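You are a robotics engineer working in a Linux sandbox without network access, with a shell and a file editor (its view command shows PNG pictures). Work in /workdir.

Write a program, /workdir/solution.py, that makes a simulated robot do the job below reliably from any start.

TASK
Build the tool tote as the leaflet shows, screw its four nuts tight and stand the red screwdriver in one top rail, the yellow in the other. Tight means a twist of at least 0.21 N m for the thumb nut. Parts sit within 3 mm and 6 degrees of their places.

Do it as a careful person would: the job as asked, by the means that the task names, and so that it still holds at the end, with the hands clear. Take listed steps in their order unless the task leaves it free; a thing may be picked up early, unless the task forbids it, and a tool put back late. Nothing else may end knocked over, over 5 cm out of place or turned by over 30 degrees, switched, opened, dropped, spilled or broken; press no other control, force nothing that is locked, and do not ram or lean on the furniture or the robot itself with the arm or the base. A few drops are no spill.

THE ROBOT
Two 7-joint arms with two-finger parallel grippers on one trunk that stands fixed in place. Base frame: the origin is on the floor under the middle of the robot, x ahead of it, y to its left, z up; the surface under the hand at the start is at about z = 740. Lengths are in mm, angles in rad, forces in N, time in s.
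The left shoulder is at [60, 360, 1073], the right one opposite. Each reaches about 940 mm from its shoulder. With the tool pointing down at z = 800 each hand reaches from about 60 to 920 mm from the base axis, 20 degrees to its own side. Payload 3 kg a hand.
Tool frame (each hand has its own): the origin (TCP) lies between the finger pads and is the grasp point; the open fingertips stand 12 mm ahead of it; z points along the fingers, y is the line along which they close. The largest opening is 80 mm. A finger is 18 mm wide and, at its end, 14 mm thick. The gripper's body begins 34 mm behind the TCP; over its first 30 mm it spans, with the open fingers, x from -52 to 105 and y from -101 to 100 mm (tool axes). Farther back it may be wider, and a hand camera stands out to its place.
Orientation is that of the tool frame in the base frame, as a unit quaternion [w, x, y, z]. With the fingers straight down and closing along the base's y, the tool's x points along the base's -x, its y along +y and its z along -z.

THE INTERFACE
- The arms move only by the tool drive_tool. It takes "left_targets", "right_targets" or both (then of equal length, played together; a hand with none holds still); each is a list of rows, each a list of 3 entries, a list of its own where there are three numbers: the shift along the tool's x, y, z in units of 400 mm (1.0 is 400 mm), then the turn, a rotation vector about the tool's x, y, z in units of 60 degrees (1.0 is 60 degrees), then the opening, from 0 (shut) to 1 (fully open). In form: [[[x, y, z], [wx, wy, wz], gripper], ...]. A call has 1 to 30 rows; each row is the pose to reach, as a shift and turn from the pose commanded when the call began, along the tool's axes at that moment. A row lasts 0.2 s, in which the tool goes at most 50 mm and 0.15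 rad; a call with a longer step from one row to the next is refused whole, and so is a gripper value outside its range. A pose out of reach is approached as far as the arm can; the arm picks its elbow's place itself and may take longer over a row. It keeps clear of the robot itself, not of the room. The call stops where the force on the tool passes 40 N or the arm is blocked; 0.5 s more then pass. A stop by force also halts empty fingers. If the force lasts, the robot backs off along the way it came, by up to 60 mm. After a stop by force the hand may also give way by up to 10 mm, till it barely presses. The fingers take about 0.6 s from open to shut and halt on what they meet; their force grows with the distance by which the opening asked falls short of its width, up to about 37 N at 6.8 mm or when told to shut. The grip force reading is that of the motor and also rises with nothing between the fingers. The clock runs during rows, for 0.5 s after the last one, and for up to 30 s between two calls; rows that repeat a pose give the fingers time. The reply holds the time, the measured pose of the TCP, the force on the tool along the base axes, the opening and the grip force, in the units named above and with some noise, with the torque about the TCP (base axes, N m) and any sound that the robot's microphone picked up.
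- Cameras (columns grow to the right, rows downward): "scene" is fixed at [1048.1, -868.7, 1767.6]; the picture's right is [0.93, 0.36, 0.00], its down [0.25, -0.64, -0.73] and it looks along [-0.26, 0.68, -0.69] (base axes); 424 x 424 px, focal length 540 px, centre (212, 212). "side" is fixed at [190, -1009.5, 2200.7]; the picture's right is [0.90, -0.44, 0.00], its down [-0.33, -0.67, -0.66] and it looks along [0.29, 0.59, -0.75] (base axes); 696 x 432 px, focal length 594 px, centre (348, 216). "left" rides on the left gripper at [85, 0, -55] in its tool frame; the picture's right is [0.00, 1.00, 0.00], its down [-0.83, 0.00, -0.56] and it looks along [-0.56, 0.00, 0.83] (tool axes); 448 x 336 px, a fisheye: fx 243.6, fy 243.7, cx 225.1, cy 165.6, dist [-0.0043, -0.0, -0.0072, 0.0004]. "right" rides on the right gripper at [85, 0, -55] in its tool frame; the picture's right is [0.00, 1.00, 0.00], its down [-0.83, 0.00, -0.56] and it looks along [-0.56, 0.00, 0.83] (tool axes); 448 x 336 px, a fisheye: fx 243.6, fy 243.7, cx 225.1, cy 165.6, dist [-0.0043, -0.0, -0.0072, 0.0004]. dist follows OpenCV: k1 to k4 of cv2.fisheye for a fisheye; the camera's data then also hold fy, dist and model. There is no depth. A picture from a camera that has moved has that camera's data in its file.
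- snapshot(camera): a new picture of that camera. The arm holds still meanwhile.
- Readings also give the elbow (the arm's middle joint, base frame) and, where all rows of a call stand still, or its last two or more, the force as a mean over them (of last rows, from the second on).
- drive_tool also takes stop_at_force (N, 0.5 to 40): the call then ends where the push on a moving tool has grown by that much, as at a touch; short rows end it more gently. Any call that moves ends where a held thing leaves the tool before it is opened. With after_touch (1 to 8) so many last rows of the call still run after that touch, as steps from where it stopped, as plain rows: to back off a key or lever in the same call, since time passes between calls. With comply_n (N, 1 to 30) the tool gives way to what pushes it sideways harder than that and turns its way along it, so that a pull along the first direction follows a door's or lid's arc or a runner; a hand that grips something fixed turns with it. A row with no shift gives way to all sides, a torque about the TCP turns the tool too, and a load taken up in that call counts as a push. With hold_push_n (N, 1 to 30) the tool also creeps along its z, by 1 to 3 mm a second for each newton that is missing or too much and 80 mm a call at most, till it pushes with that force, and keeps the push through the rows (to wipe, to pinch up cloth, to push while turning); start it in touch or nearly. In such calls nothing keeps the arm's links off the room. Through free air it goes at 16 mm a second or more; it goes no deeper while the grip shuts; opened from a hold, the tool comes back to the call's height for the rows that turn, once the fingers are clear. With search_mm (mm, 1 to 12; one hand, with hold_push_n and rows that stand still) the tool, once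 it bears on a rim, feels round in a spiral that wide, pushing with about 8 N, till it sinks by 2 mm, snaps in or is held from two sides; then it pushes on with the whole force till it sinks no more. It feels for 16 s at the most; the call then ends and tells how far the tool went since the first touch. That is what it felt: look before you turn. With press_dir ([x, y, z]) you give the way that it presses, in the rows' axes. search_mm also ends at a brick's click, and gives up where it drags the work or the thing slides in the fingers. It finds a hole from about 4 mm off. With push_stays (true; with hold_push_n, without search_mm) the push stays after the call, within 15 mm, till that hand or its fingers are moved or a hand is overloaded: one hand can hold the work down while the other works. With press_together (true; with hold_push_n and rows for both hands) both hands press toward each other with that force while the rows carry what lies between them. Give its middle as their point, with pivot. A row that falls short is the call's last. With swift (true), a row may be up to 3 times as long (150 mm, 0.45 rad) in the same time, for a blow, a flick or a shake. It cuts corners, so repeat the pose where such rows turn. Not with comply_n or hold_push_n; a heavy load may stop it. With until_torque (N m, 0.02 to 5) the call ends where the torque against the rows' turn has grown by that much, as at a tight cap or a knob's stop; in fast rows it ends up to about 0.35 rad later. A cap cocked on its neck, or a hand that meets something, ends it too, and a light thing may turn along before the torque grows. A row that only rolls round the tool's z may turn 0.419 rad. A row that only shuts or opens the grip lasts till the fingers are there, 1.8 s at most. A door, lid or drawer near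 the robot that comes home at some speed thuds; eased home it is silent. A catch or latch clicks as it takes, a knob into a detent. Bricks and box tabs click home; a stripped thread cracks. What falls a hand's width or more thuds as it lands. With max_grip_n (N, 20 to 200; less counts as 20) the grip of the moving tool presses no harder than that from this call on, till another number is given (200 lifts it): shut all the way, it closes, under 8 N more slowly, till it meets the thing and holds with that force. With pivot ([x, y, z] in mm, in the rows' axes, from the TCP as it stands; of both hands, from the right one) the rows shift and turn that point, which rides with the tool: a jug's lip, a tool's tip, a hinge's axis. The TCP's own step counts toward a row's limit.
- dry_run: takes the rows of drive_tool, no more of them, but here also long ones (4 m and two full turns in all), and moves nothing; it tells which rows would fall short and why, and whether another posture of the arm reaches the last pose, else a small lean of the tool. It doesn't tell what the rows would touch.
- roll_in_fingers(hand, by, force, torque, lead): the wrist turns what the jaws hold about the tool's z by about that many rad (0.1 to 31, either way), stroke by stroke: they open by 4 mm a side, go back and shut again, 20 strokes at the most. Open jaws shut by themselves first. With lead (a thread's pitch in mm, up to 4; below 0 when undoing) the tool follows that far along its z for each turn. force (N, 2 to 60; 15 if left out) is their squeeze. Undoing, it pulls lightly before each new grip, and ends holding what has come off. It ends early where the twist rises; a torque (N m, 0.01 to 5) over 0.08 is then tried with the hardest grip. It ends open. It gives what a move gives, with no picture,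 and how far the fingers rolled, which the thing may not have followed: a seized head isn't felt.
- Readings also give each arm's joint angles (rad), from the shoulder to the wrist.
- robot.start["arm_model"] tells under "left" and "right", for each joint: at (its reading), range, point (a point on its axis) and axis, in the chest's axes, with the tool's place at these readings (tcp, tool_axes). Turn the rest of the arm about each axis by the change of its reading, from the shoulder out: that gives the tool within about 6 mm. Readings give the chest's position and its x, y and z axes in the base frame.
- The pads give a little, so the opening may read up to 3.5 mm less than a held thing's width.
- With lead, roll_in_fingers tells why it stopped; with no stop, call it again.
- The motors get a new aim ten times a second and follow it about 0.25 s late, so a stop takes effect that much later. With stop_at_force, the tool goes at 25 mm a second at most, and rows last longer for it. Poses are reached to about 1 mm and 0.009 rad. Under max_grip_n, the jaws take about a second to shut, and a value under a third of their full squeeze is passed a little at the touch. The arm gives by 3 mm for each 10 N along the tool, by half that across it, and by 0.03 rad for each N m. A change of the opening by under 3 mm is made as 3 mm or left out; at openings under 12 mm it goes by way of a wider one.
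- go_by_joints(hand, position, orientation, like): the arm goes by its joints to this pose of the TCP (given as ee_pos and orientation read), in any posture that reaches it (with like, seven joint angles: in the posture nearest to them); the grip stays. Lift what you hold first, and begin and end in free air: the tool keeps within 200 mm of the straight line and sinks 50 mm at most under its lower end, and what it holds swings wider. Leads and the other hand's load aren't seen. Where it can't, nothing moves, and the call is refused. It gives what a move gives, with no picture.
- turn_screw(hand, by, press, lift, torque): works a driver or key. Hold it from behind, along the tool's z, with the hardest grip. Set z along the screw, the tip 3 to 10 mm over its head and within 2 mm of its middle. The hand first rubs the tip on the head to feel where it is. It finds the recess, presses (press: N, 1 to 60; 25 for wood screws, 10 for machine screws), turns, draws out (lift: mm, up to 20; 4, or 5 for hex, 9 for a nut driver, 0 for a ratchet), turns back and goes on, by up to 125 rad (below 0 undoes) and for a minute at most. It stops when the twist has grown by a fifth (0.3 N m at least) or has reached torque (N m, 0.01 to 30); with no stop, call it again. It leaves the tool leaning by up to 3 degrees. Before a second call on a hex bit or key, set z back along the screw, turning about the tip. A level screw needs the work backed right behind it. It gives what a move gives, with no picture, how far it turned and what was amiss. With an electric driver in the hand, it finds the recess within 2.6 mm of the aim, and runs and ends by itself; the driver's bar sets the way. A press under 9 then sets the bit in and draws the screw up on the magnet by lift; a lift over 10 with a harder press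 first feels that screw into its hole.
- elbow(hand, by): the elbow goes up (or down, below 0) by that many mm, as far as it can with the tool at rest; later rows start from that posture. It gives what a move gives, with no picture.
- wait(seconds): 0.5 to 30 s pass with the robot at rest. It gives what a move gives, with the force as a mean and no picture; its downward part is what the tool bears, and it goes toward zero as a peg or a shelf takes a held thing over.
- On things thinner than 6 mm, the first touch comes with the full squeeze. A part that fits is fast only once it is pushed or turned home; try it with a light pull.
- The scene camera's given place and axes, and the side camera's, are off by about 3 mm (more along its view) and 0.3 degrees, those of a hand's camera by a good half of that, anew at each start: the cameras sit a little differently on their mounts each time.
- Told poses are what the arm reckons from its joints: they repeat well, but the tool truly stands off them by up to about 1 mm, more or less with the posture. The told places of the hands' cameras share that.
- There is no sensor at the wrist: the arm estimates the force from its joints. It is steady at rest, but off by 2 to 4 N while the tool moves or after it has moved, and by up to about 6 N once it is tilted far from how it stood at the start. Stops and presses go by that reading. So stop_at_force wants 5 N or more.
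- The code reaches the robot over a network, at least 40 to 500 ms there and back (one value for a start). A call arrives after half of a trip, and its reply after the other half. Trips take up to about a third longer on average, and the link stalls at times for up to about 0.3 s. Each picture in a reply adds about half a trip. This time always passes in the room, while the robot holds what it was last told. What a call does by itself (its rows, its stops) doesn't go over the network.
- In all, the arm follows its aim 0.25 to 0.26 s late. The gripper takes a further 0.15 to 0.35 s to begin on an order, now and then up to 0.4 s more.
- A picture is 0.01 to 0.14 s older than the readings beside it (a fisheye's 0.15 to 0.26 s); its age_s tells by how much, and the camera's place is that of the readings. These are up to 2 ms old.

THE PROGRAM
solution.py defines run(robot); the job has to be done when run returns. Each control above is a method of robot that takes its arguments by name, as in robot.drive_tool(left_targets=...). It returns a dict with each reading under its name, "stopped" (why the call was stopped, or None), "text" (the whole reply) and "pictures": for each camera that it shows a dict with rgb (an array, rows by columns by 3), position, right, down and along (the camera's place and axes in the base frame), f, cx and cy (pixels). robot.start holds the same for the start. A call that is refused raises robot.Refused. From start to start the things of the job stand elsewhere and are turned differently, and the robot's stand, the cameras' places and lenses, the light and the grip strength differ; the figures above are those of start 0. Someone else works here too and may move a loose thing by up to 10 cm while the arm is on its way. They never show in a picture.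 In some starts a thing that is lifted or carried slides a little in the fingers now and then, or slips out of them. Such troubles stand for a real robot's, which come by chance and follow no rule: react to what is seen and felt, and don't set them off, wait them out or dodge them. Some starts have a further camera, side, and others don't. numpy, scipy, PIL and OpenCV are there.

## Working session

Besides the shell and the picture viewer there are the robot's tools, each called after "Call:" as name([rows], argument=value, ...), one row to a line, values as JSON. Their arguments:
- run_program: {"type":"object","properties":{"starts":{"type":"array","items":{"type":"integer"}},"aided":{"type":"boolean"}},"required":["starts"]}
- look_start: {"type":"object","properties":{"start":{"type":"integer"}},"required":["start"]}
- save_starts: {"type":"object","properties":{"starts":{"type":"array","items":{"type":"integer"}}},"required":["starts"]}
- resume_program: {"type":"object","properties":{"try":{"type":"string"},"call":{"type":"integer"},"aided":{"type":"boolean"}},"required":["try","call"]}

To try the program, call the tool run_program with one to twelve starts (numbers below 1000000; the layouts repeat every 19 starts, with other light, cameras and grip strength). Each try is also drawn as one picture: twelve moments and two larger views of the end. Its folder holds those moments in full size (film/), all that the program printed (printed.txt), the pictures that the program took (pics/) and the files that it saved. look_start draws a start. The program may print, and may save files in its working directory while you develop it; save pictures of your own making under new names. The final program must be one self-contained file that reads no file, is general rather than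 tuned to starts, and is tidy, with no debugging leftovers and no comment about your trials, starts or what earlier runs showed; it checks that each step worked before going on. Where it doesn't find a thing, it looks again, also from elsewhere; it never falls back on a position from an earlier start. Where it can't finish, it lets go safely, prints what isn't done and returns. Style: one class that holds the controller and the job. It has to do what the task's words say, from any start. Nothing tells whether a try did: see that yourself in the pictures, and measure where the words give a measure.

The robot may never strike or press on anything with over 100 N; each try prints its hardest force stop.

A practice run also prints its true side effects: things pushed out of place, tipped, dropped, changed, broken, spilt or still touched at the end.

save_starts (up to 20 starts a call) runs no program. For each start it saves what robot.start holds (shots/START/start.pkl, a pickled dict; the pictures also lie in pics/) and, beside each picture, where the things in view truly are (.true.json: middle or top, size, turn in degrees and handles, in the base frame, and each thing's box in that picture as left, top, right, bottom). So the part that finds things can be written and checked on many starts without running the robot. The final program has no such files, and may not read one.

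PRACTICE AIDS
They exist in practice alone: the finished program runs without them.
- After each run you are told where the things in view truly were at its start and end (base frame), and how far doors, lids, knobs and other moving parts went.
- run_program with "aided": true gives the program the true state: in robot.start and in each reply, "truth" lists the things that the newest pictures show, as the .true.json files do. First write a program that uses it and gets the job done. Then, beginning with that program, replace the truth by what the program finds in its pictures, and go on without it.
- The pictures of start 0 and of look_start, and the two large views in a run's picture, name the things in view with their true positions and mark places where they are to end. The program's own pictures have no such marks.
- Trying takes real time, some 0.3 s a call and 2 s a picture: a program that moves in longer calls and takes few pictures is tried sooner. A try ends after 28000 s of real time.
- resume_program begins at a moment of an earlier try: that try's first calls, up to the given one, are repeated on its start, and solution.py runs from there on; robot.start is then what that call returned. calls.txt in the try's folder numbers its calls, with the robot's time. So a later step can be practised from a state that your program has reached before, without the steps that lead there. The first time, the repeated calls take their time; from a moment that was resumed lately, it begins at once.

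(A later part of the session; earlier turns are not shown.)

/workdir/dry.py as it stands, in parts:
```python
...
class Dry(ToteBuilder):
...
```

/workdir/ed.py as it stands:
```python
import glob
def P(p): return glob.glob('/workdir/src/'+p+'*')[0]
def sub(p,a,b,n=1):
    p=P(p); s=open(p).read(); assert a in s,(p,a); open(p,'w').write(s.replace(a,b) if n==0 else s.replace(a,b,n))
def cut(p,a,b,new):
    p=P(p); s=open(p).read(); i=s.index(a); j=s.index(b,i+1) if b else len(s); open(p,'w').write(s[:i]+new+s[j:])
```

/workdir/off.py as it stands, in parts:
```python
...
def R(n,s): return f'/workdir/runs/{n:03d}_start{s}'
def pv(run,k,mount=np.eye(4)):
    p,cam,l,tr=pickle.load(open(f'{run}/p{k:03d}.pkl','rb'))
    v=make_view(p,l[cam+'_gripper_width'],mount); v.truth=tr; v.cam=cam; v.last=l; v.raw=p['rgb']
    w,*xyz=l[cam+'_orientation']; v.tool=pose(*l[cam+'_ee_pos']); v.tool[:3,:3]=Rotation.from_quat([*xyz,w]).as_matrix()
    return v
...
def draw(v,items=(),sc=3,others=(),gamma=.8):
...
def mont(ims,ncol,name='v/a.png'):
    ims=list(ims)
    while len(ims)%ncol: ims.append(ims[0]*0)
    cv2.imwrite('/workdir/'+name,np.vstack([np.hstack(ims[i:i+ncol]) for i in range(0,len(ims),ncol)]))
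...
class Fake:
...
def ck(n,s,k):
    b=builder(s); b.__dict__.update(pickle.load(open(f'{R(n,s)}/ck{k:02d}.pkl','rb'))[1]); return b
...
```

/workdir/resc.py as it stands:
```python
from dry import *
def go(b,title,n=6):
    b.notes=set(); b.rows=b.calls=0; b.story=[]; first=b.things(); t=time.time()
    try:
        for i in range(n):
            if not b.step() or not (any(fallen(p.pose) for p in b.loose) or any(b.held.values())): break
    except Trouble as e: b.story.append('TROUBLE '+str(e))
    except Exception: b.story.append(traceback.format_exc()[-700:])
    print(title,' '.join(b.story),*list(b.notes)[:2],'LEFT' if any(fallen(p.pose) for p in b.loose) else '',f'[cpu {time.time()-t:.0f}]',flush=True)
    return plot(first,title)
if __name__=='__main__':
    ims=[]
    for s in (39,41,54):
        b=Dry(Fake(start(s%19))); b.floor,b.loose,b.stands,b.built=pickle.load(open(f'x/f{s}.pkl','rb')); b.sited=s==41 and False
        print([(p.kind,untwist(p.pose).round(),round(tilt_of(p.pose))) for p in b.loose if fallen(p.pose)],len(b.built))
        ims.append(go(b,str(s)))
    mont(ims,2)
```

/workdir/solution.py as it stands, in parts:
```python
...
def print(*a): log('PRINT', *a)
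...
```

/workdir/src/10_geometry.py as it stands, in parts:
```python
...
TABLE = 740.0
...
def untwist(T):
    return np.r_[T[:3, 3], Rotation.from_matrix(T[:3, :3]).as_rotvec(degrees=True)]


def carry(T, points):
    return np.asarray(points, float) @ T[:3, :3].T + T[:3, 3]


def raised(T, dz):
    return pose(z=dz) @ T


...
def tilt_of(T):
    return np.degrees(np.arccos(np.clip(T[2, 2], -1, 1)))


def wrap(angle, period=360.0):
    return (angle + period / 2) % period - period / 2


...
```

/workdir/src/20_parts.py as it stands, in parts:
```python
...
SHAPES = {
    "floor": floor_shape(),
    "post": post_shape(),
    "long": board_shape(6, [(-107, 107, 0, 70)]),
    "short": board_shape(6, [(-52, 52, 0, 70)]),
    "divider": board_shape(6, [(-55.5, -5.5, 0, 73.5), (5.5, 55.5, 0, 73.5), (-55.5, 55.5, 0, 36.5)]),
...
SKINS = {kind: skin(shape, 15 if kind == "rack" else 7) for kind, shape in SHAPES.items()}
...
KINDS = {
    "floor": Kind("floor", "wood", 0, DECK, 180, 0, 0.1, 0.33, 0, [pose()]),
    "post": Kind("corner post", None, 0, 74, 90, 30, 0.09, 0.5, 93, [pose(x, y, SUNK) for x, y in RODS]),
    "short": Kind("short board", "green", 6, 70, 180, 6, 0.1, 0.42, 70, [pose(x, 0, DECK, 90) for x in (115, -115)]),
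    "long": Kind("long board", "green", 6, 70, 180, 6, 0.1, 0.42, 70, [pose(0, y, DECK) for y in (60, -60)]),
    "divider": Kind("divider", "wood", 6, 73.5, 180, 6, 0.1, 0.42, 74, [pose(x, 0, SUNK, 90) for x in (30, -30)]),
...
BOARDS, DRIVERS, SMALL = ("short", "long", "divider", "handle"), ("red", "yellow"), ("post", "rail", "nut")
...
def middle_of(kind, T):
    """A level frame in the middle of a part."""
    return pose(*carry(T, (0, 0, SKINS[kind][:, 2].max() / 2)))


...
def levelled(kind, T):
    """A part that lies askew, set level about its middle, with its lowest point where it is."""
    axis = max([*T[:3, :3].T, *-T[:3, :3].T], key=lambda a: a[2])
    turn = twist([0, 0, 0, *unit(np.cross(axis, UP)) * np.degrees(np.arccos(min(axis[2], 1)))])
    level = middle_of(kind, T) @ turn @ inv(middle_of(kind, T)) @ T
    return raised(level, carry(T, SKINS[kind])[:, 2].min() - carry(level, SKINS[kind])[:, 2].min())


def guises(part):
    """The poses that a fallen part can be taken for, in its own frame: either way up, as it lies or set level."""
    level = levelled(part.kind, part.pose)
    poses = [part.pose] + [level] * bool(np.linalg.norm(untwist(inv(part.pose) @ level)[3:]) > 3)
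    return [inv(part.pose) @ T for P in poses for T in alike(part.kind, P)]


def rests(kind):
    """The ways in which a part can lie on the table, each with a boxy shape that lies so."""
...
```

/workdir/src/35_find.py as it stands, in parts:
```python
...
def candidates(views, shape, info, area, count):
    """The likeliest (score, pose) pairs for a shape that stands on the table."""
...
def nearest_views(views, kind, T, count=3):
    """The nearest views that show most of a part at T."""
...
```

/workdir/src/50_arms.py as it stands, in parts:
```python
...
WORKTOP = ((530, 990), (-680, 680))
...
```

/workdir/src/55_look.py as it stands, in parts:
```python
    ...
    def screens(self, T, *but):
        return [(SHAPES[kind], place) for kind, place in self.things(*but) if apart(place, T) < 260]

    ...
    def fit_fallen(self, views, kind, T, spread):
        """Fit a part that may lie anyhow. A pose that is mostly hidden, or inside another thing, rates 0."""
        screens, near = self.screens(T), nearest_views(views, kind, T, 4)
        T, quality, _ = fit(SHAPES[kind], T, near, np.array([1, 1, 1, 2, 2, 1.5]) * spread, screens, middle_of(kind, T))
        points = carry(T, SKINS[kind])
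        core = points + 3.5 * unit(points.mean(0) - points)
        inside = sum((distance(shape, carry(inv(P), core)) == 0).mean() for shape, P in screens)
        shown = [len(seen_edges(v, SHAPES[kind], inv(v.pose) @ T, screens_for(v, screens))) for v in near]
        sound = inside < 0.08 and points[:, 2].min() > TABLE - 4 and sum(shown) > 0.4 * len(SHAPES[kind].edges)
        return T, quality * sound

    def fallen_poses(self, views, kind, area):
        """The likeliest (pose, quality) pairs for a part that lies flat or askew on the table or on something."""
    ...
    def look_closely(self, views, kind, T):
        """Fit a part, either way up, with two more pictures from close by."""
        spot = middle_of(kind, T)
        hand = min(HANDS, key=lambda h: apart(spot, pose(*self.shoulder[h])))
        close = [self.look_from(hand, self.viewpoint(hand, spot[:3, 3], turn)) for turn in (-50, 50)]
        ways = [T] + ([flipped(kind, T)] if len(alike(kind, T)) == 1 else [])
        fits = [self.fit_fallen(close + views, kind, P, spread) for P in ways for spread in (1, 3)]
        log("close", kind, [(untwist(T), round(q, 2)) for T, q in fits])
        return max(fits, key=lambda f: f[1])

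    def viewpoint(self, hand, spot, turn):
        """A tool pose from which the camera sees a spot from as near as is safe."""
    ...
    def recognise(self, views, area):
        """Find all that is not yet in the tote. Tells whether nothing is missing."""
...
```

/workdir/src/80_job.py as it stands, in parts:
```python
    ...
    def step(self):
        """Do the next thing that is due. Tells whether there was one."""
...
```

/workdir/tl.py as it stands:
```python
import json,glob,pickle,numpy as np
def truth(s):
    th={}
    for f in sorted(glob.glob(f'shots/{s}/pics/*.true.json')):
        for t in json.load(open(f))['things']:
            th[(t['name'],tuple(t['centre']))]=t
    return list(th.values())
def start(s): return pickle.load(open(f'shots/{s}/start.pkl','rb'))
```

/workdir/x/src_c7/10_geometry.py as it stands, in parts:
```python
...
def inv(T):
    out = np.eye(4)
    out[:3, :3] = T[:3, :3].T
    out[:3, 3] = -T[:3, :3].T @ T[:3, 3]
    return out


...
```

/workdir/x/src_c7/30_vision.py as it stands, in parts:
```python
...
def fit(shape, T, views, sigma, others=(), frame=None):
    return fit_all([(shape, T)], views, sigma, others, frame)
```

```bash
cd /workdir && cat resc2.py | head -40; cat > t.py <<'E'
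from dry import *
import dry as D
b0=ck(21,39,8)
b=Dry(Fake(start(1))); b.__dict__.update({k:v for k,v in b0.__dict__.items() if k not in('robot','now')}); b.notes=set(); b.rows=b.calls=0; b.story=[]
try:
    for i in range(50):
        if not b.step(): break
except Trouble as e: b.story.append('TROUBLE '+str(e))
print(' '.join(b.story),b.notes)
E
python t.py | sed -e 's/ \[[0-9]*\]//g' -e 's/ <[0-9]*>//g' &
cat > t2.py <<'E'
from off import *
import off
off.log=print
b=ck(21,47,15); b.loose=[p for p in b.loose if p.kind!='long']
views=[pv(R(21,47),k) for k in range(91,107)]
for v in views: v.pose=v.told@b.mount[v.cam]
print([v.cam[0] for v in views])
b.look_closely=lambda views,kind,T: b.fit_fallen(views,kind,T,1)
t=time.time(); print(b.recognise(views,WORKTOP),time.time()-t)
print([(p.kind,untwist(middle_of(p.kind,p.pose))[:3],tilt_of(p.pose)) for p in b.loose if p.kind in BOARDS])
E
python t2.py; wait
```

```text
from resc import *
KS=dict(post=1,short=5,long=7,divider=9,handle=11,rail=2,nut=14,red=18)
def case(seed,kind):
    rng=np.random.default_rng(seed); n=int(rng.integers(19)); b=Dry(Fake(start(n))); b.floor,b.loose,b.stands=pickle.load(open(f'x/w{n}.pkl','rb'))
    b.notes=set(); b.rows=b.calls=0; b.story=[]
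    k=KS[kind] if kind!='nut' or seed%2 else 2
    while len(b.built)-1<k or (k>4 and not b.sited): b.step()
    p=([q for q in b.loose if q.kind==kind] or [q for q in b.loose if q.kind in DRIVERS])[0]; tree=cKDTree(b.cloud(p)[:,:2]); R_=rests(kind); R_=[r for r in R_ if fallen(r[0])]
    for i in range(3000):
        s=rng.uniform(); c=p.pose[:2,3]*s+b.floor[:2,3]*(1-s)+rng.normal(size=2)*(30+i/20)
        T=pose(*c,TABLE,rng.uniform(0,360))@R_[rng.integers(len(R_))][0]; q=carry(T,SKINS[kind])[:,:2]
        if tree.query(q)[0].min()>3 and q[:,0].min()>520 and q[:,0].max()<900 and (np.abs(carry(inv(b.floor),np.c_[q,q[:,0]*0])[:,:2])>(137,82)).any(1).all(): break
    p.pose=alike(kind,T)[0]
    return go(b,f'{kind}{seed} L{n} t{tilt_of(p.pose):.0f}',8)
if __name__=='__main__':
    ims=[case(s,k) for k in sys.argv[3:] for s in range(int(sys.argv[1]),int(sys.argv[2]))]
    mont(ims,3,f'v/r_{sys.argv[3]}.png')
['l', 'l', 'l', 'l', 'l', 'l', 'l', 'l', 'r', 'r', 'r', 'r', 'r', 'r', 'r', 'r']
seated long [ 0.13  0.64  5.65  4.57  2.12 -0.66] 0.35
find handle [0.46, 0.31, 0.15, 0.16]
board long 0.36 0.0
board long 0.59 0.0
board divider 0.7 1.0
board divider 0.81 1.0
board handle 0.69 0.96
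find rail [0.86, 0.62]
find nut [0.93, 0.91, 0.87, 0.56]
find red [0.1]
find yellow [0.15]
False 33.74119186401367
[('divider', array([660.9 , 556.75, 782.75]), np.float64(0.016764845861144823)), ('divider', array([640.65, 413.96, 782.75]), np.float64(0.40392563854638047)), ('handle', array([838.44, 459.64, 820.  ]), np.float64(0.026869289649726343))]
DRAG(650,10,110|0) poL/40$11 nuR> DRAG(650,-50,80|0) nuR>/30$11 shL shL loL loL diL diL haL raR raR nuR nuR nuR nuR>/10$5 nuR reR/30$8 yeR/40$9 set()
```

```bash
cd /workdir && cat > t2.py <<'E'
from off import *
import off
b=ck(21,47,15); b.loose=[p for p in b.loose if p.kind!='long']
views=[pv(R(21,47),k) for k in range(91,107)]
for v in views: v.pose=v.told@b.mount[v.cam]
print([ (t['name'],t['centre'],t['yaw'],t['foot_top_z']) for t in views[3].truth if 'long' in t['name']])
t=time.time()
fp=b.fallen_poses(views,'long',WORKTOP); print(time.time()-t)
for T,q in fp: print(untwist(middle_of('long',T))[:3],T[:3,0],T[:3,1],round(q,2))
rest,shape=rests('long')[0]
info=KINDS['long']._replace(foot=0,level=6,turn=180)
cs=candidates(views,shape,info,WORKTOP,3)
for s,T in cs: print(round(s,2),untwist(T))
T=cs[0][1]@rest; vs=nearest_views(views,'long',T,4)
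T2,q,_=fit(SHAPES['long'],T,vs,np.array([1,1,1,2,2,1.5])*3.5,b.screens(T),middle_of('long',T)); print(q,carry(T2,SKINS['long'])[:,2].min(), b.fit_fallen(views,'long',T,3.5)[1])
mont([draw(v,[(SHAPES['long'],T2)],sc=2) for v in vs],2)
E
python t2.py
```

```text
[('long side board', [675.0, 5.0, 793.0], -93.0, [758.0, 828.0]), ('long side board', [708.0, 181.0, 743.0], 175.0, [740.0, 746.0])]
14.914766311645508
[707.62 182.74 740.68] [-1.    0.09 -0.01] [-0.01  0.    1.  ] 0.91
[707.63 182.76 740.6 ] [-1.    0.09 -0.01] [-0.01  0.01  1.  ] 0.0
[707.63 182.75 740.59] [-1.    0.09 -0.01] [-0.01  0.01  1.  ] 0.0
[707.63 182.76 740.6 ] [-1.    0.09 -0.01] [-0.01  0.01  1.  ] 0.0
[707.63 182.76 740.6 ] [-1.    0.09 -0.01] [-0.01  0.01  1.  ] 0.0
[707.63 182.75 740.6 ] [-1.    0.09 -0.01] [-0.01  0.01  1.  ] 0.0
[707.63 182.73 740.65] [-1.    0.09 -0.01] [-0.01  0.01  1.  ] 0.0
[707.63 182.74 740.64] [-1.    0.09 -0.01] [-0.01  0.01  1.  ] 0.0
1.01 [708. 182. 740.   0.   0. 175.]
0.67 [668. 186. 740.   0.   0. 175.]
0.65 [748. 180. 740.   0.   0. 175.]
0.9066819548606873 735.9308417016792 0.0
```

View /workdir/v/a.png

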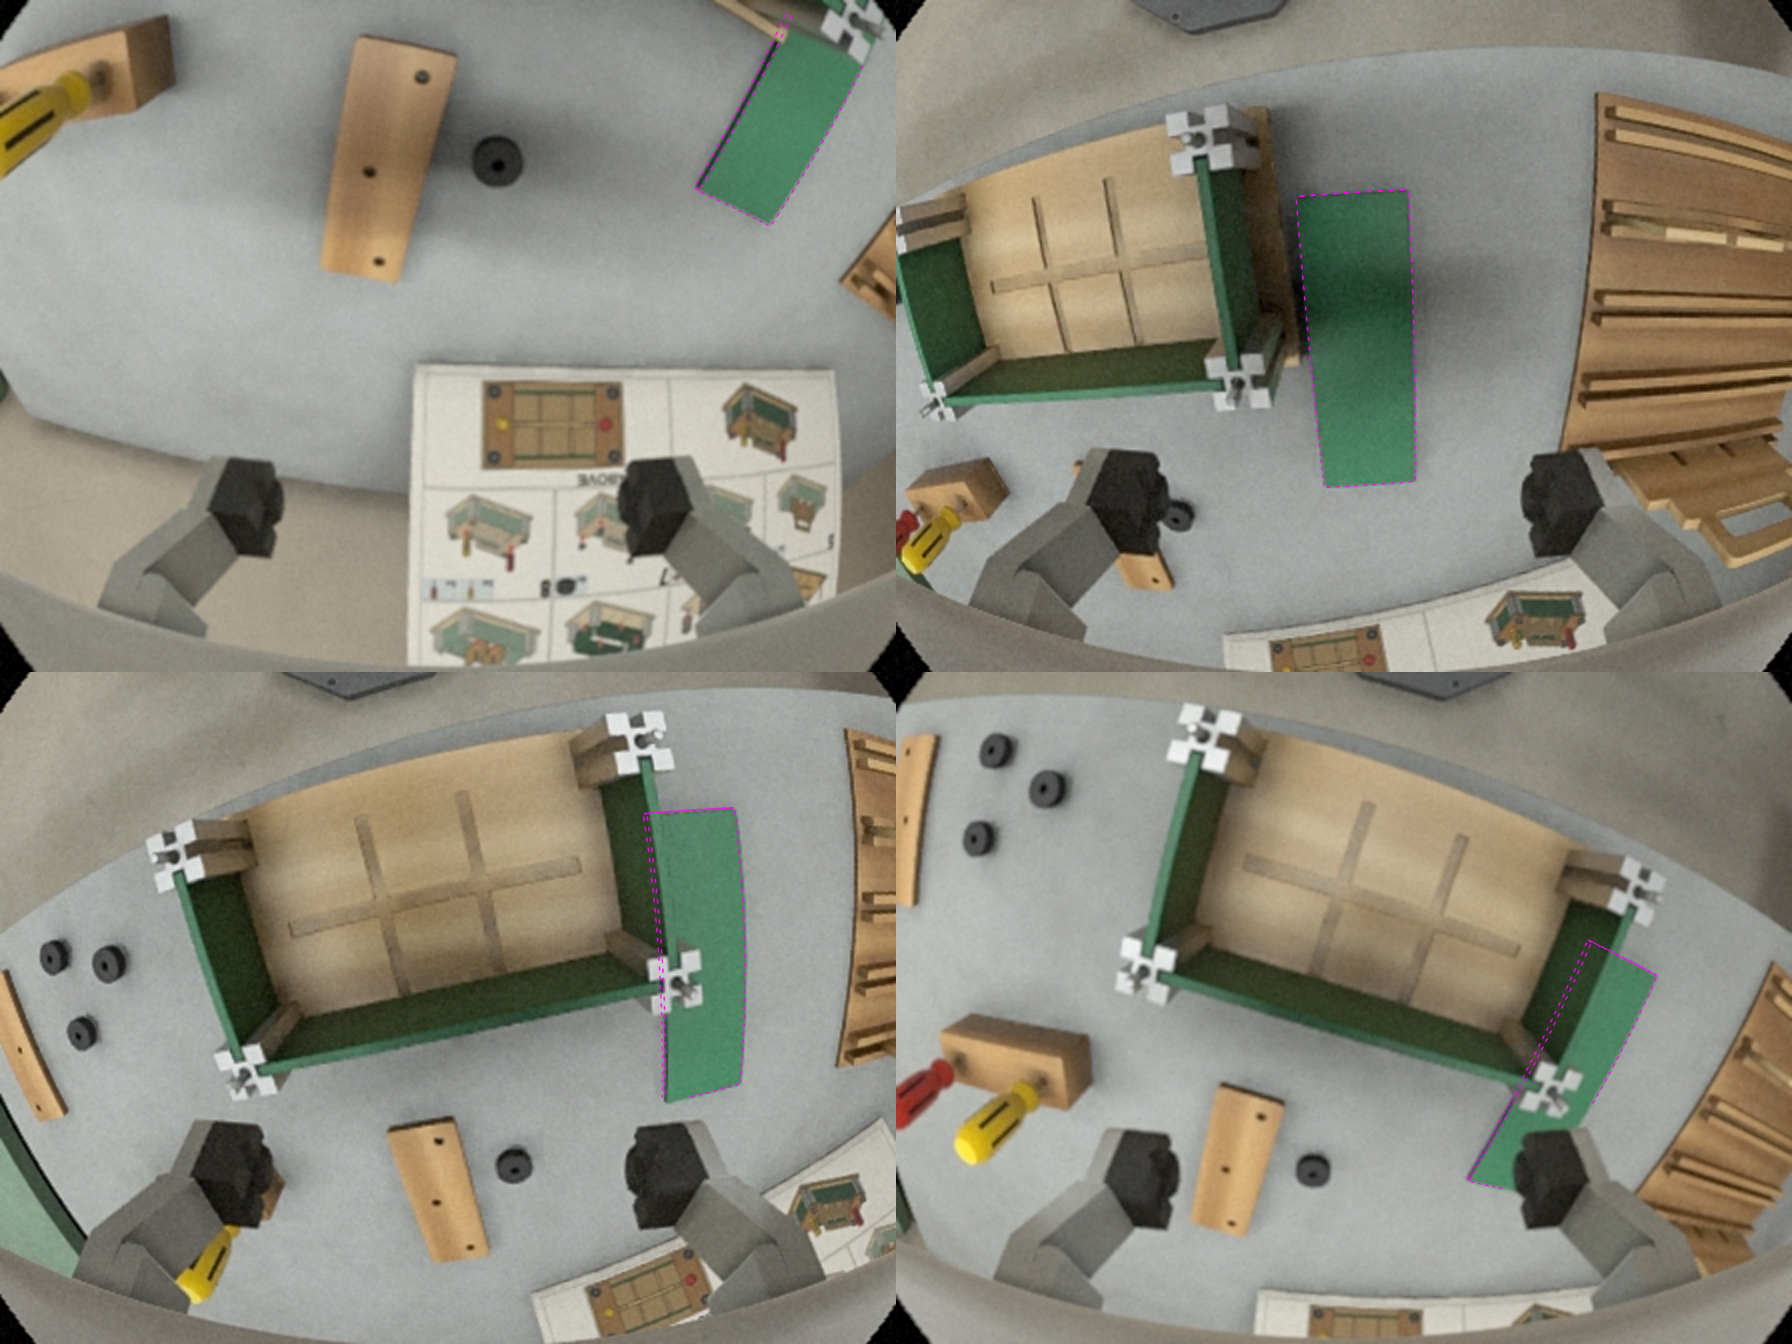

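```bash
cd /workdir && python - <<'E'
from ed import *
sub('55','points[:, 2].min() > TABLE - 4 and','points[:, 2].min() > TABLE - 8 and')
sub('20','''def guises(part):''','''def grounded(kind, T):
    """A part's pose as a picture gives it, put flat on the table if it is nearly so."""
    level = levelled(kind, T)
    T = level if tilt_between(T, level) < 2 else T
    height = carry(T, SKINS[kind])[:, 2].min() - TABLE
    return raised(T, -height) if height < 3 else T


def guises(part):''')
sub('20','bool(np.linalg.norm(untwist(inv(part.pose) @ level)[3:]) > 3)','(tilt_between(part.pose, level) > 3)')
sub('10','''def wrap(angle''','''def tilt_between(A, B):
    return float(tilt_of(A @ inv(B)))


def wrap(angle''')
sub('55','''        return max(fits, key=lambda f: f[1])

    def viewpoint''','''        T, quality = max(fits, key=lambda f: f[1])
        return grounded(kind, T), quality

    def viewpoint''')
E
export OMP_NUM_THREADS=1 OPENBLAS_NUM_THREADS=1
(python resc2.py 0 6 handle | sed -e 's/ \[[0-9]*\]//g' -e 's/ <[0-9]*>//g' | cut -c1-200) &
python resc2.py 0 4 post red long | sed -e 's/ \[[0-9]*\]//g' -e 's/ <[0-9]*>//g' | cut -c1-200; wait
```

```text
handle0 L16 t90 slide-reR50 reR>/90 TROUBLE a red screwdriver is held the wrong way  [cpu 3]
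handle1 L8 t90 slide-reR50 reR>/90 TROUBLE a red screwdriver is held the wrong way  [cpu 2]
handle2 L15 t90 slide-reR50 reR>/90 TROUBLE a red screwdriver is held the wrong way  [cpu 3]
handle3 L15 t90 slide-reL50 reL>/75 TROUBLE a red screwdriver is held the wrong way  [cpu 4]
handle4 L13 t90 slide-reL50 reL>/75 TROUBLE a red screwdriver is held the wrong way  [cpu 4]
handle5 L12 t90 slide-reR35 reR>/90 TROUBLE a red screwdriver is held the wrong way  [cpu 3]
post0 L16 t90 poR>/90 HANDOVER  [cpu 1]
post1 L8 t90 poR>/90 HANDOVER  [cpu 1]
post2 L15 t90 poR>/90 HANDOVER  [cpu 1]
post3 L15 t90 raR>/5$5 poR>/75 HANDOVER  [cpu 1]
red0 L16 t90 yeR>/90 HANDOVER  [cpu 1]
red1 L8 t90 slide-yeR75 yeR>/60 HANDOVER  [cpu 8]
red2 L15 t90 slide-yeR75 slide-yeR35 yeR>/90 HANDOVER  [cpu 9]
red3 L15 t90 yeR>/105 HANDOVER  [cpu 0]
long0 L16 t90 slide-loL50 loL>/90 HANDOVER  [cpu 2]
long1 L8 t90 slide-loL25 loL>/90 HANDOVER  [cpu 1]
long2 L15 t90 slide-loL50 loL>/90 HANDOVER  [cpu 5]
long3 L15 t90 loL>/90 HANDOVER  [cpu 0]
```

```bash
cd /workdir && sed -i 's/handle=11/handle=10/' resc2.py; export OMP_NUM_THREADS=1 OPENBLAS_NUM_THREADS=1
(python resc2.py 0 4 handle | sed -e 's/ \[[0-9]*\]//g' -e 's/ <[0-9]*>//g' | cut -c1-200) &
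python resc2.py 4 8 handle | sed -e 's/ \[[0-9]*\]//g' -e 's/ <[0-9]*>//g' | cut -c1-200; wait; cat resc.py | head -30
```

```text
handle0 L16 t90 slide-ha00 TROUBLE a handle board can't be brought to its place LEFT [cpu 2]
handle1 L8 t90 haL>/90 HANDOVER  [cpu 0]
handle2 L15 t90 haL>/90 HANDOVER  [cpu 1]
handle3 L15 t90 slide-haL50 haL>/90 HANDOVER  [cpu 2]
handle4 L13 t90 slide-ha00 TROUBLE a handle board can't be brought to its place LEFT [cpu 2]
handle5 L12 t90 haL>/90 HANDOVER  [cpu 1]
handle6 L8 t90 haL>/90 HANDOVER  [cpu 0]
handle7 L17 t90 slide-ha00 TROUBLE a handle board can't be brought to its place LEFT [cpu 2]
from dry import *
def go(b,title,n=6):
    b.notes=set(); b.rows=b.calls=0; b.story=[]; first=b.things(); t=time.time()
    try:
        for i in range(n):
            if not b.step() or not (any(fallen(p.pose) for p in b.loose) or any(b.held.values())): break
    except Trouble as e: b.story.append('TROUBLE '+str(e))
    except Exception: b.story.append(traceback.format_exc()[-700:])
    print(title,' '.join(b.story),*list(b.notes)[:2],'LEFT' if any(fallen(p.pose) for p in b.loose) else '',f'[cpu {time.time()-t:.0f}]',flush=True)
    return plot(first,title)
if __name__=='__main__':
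    ims=[]
    for s in (39,41,54):
        b=Dry(Fake(start(s%19))); b.floor,b.loose,b.stands,b.built=pickle.load(open(f'x/f{s}.pkl','rb')); b.sited=s==41 and False
        print([(p.kind,untwist(p.pose).round(),round(tilt_of(p.pose))) for p in b.loose if fallen(p.pose)],len(b.built))
        ims.append(go(b,str(s)))
    mont(ims,2)
```

View /workdir/v/r_handle.png

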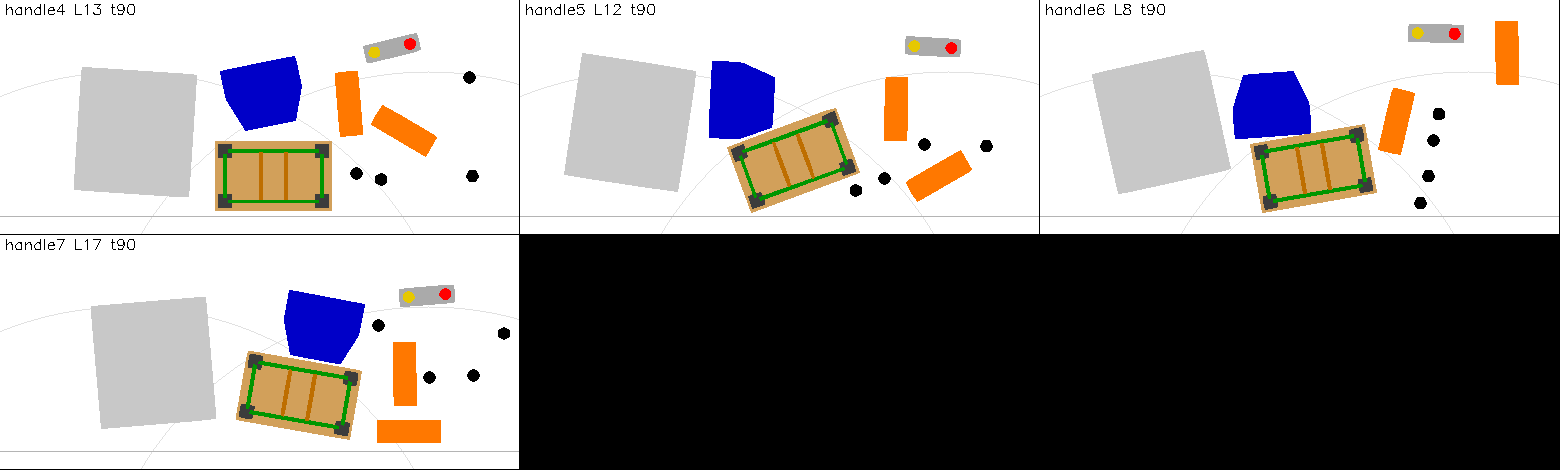

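```bash
cd /workdir; ls; wc -l src/*; cat mk.sh
```

```text
__pycache__
ba.py
base.txt
bt.sh
cam.py
chk.py
cl.sh
dry.py
dry.sh
ed.py
fuzz.py
fz.sh
lg.sh
mk.sh
off.py
pics
rect.py
resc.py
resc2.py
rs.py
runs
sh.py
shots
solution.py
src
start0
steps.py
t.py
t2.py
tl.py
tl.sh
tr.sh
v
w.py
x
   200 src/10_geometry.py
   306 src/20_parts.py
   161 src/30_vision.py
   117 src/35_find.py
    88 src/40_paths.py
   210 src/50_arms.py
   341 src/55_look.py
   249 src/60_plan.py
   285 src/65_handle.py
    90 src/70_nuts.py
   157 src/80_job.py
    25 src/dev.txt
  2229 total
#!/bin/bash
# mk.sh [tail]  -> dev build with src/dev.txt + tail ; mk.sh final -> clean build
cd /workdir
if [ "$1" = final ]; then cat src/*.py > solution.py; else cat src/*.py src/dev.txt $1 > solution.py; fi
python -m py_compile solution.py && wc -l solution.py
```

```bash
cd /workdir; cat x/full.txt; echo ------; cat x/quick.txt; echo -----; cat src/dev.txt
```

```text
STATE = None
CK = [0]
def checkpoint(b):
    i = CK[0]; CK[0] += 1
    pickle.dump((b.robot.n, {k: v for k, v in b.__dict__.items() if k not in ('robot', 'now', 'take_stock')}), open(f'ck{i:02d}.pkl', 'wb'))
    log(f"== ck{i} call {b.robot.n} t={b.robot.last['time_s']} built {len(b.built) - 1} cpu {time.process_time():.0f}")
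def begin(robot):
    robot = Spy(robot)
    if STATE:
        import base64
        robot.n, d = pickle.loads(base64.b64decode(STATE)); b = ToteBuilder.__new__(ToteBuilder); b.__dict__.update(d); b.robot = robot; b.now = robot.r.wait(seconds=0.5); robot.n += 1; robot.last = b.now
        b.take_stock = lambda: b.__dict__.pop('take_stock')
        return b
    return ToteBuilder(robot)
def print(*a): log('PRINT', *a)
def run(robot):
    try: begin(robot).build()
    except Exception: log('CRASH', traceback.format_exc()[-900:])
------
_full = ToteBuilder.tighten
def _tighten(self, hand, nut, first, swing):
    if not any(p.kind == 'nut' and p.fast for p in self.built): return _full(self, hand, nut, first, swing)
    self.sight_nut(hand, nut); self.let_go(hand); nut.fast = True
ToteBuilder.tighten = _tighten
-----


# ======================================================================= dev
import builtins, pickle, time, traceback
np.set_printoptions(precision=2, suppress=True, linewidth=200)
LOG = open('log.txt', 'w')
def log(*a): builtins.print(*a, file=LOG, flush=True)
class Spy:
    def __init__(s, robot): s.r = robot; s.start = robot.start; s.Refused = robot.Refused; s.n = 0; s.last = robot.start; s.truth = {}; s.k = 0
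    def __getattr__(s, name):
        def call(**kw):
            r = getattr(s.r, name)(**kw); s.n += 1
            if name == 'snapshot':
                cam = kw['camera']
                pickle.dump((r['pictures'][cam], cam, {k: v for k, v in s.last.items() if k not in ('pictures', 'arm_model')}, r.get('truth')), open(f'p{s.k:03d}.pkl', 'wb'))
                log(f'  #{s.n} pic {s.k} {cam}'); s.k += 1; s.shot = r
                return r
            if name == 'dry_run': return r
            s.last = r
            h = kw.get('hand') or ('left' if 'left_targets' in kw else 'right')
            extra = [l for l in r['text'].split('\n') if not l.startswith(('left', 'right', 'time_s', 'chest', 'truth')) or ' hand ' in l]
            o = {k: (len(v) if k.endswith('targets') else v) for k, v in kw.items() if k != 'hand'}
            log(f"  #{s.n} t={r['time_s']} {name[:5]} {h[0]} {list(o.values())} p={r[h+'_ee_pos']} F={r[h+'_wrist_force']} T={r[h+'_torque']} w={r[h+'_gripper_width']} g={r[h+'_grip_force']}", r['stopped'] or '', *extra)
            return r
        return call
```

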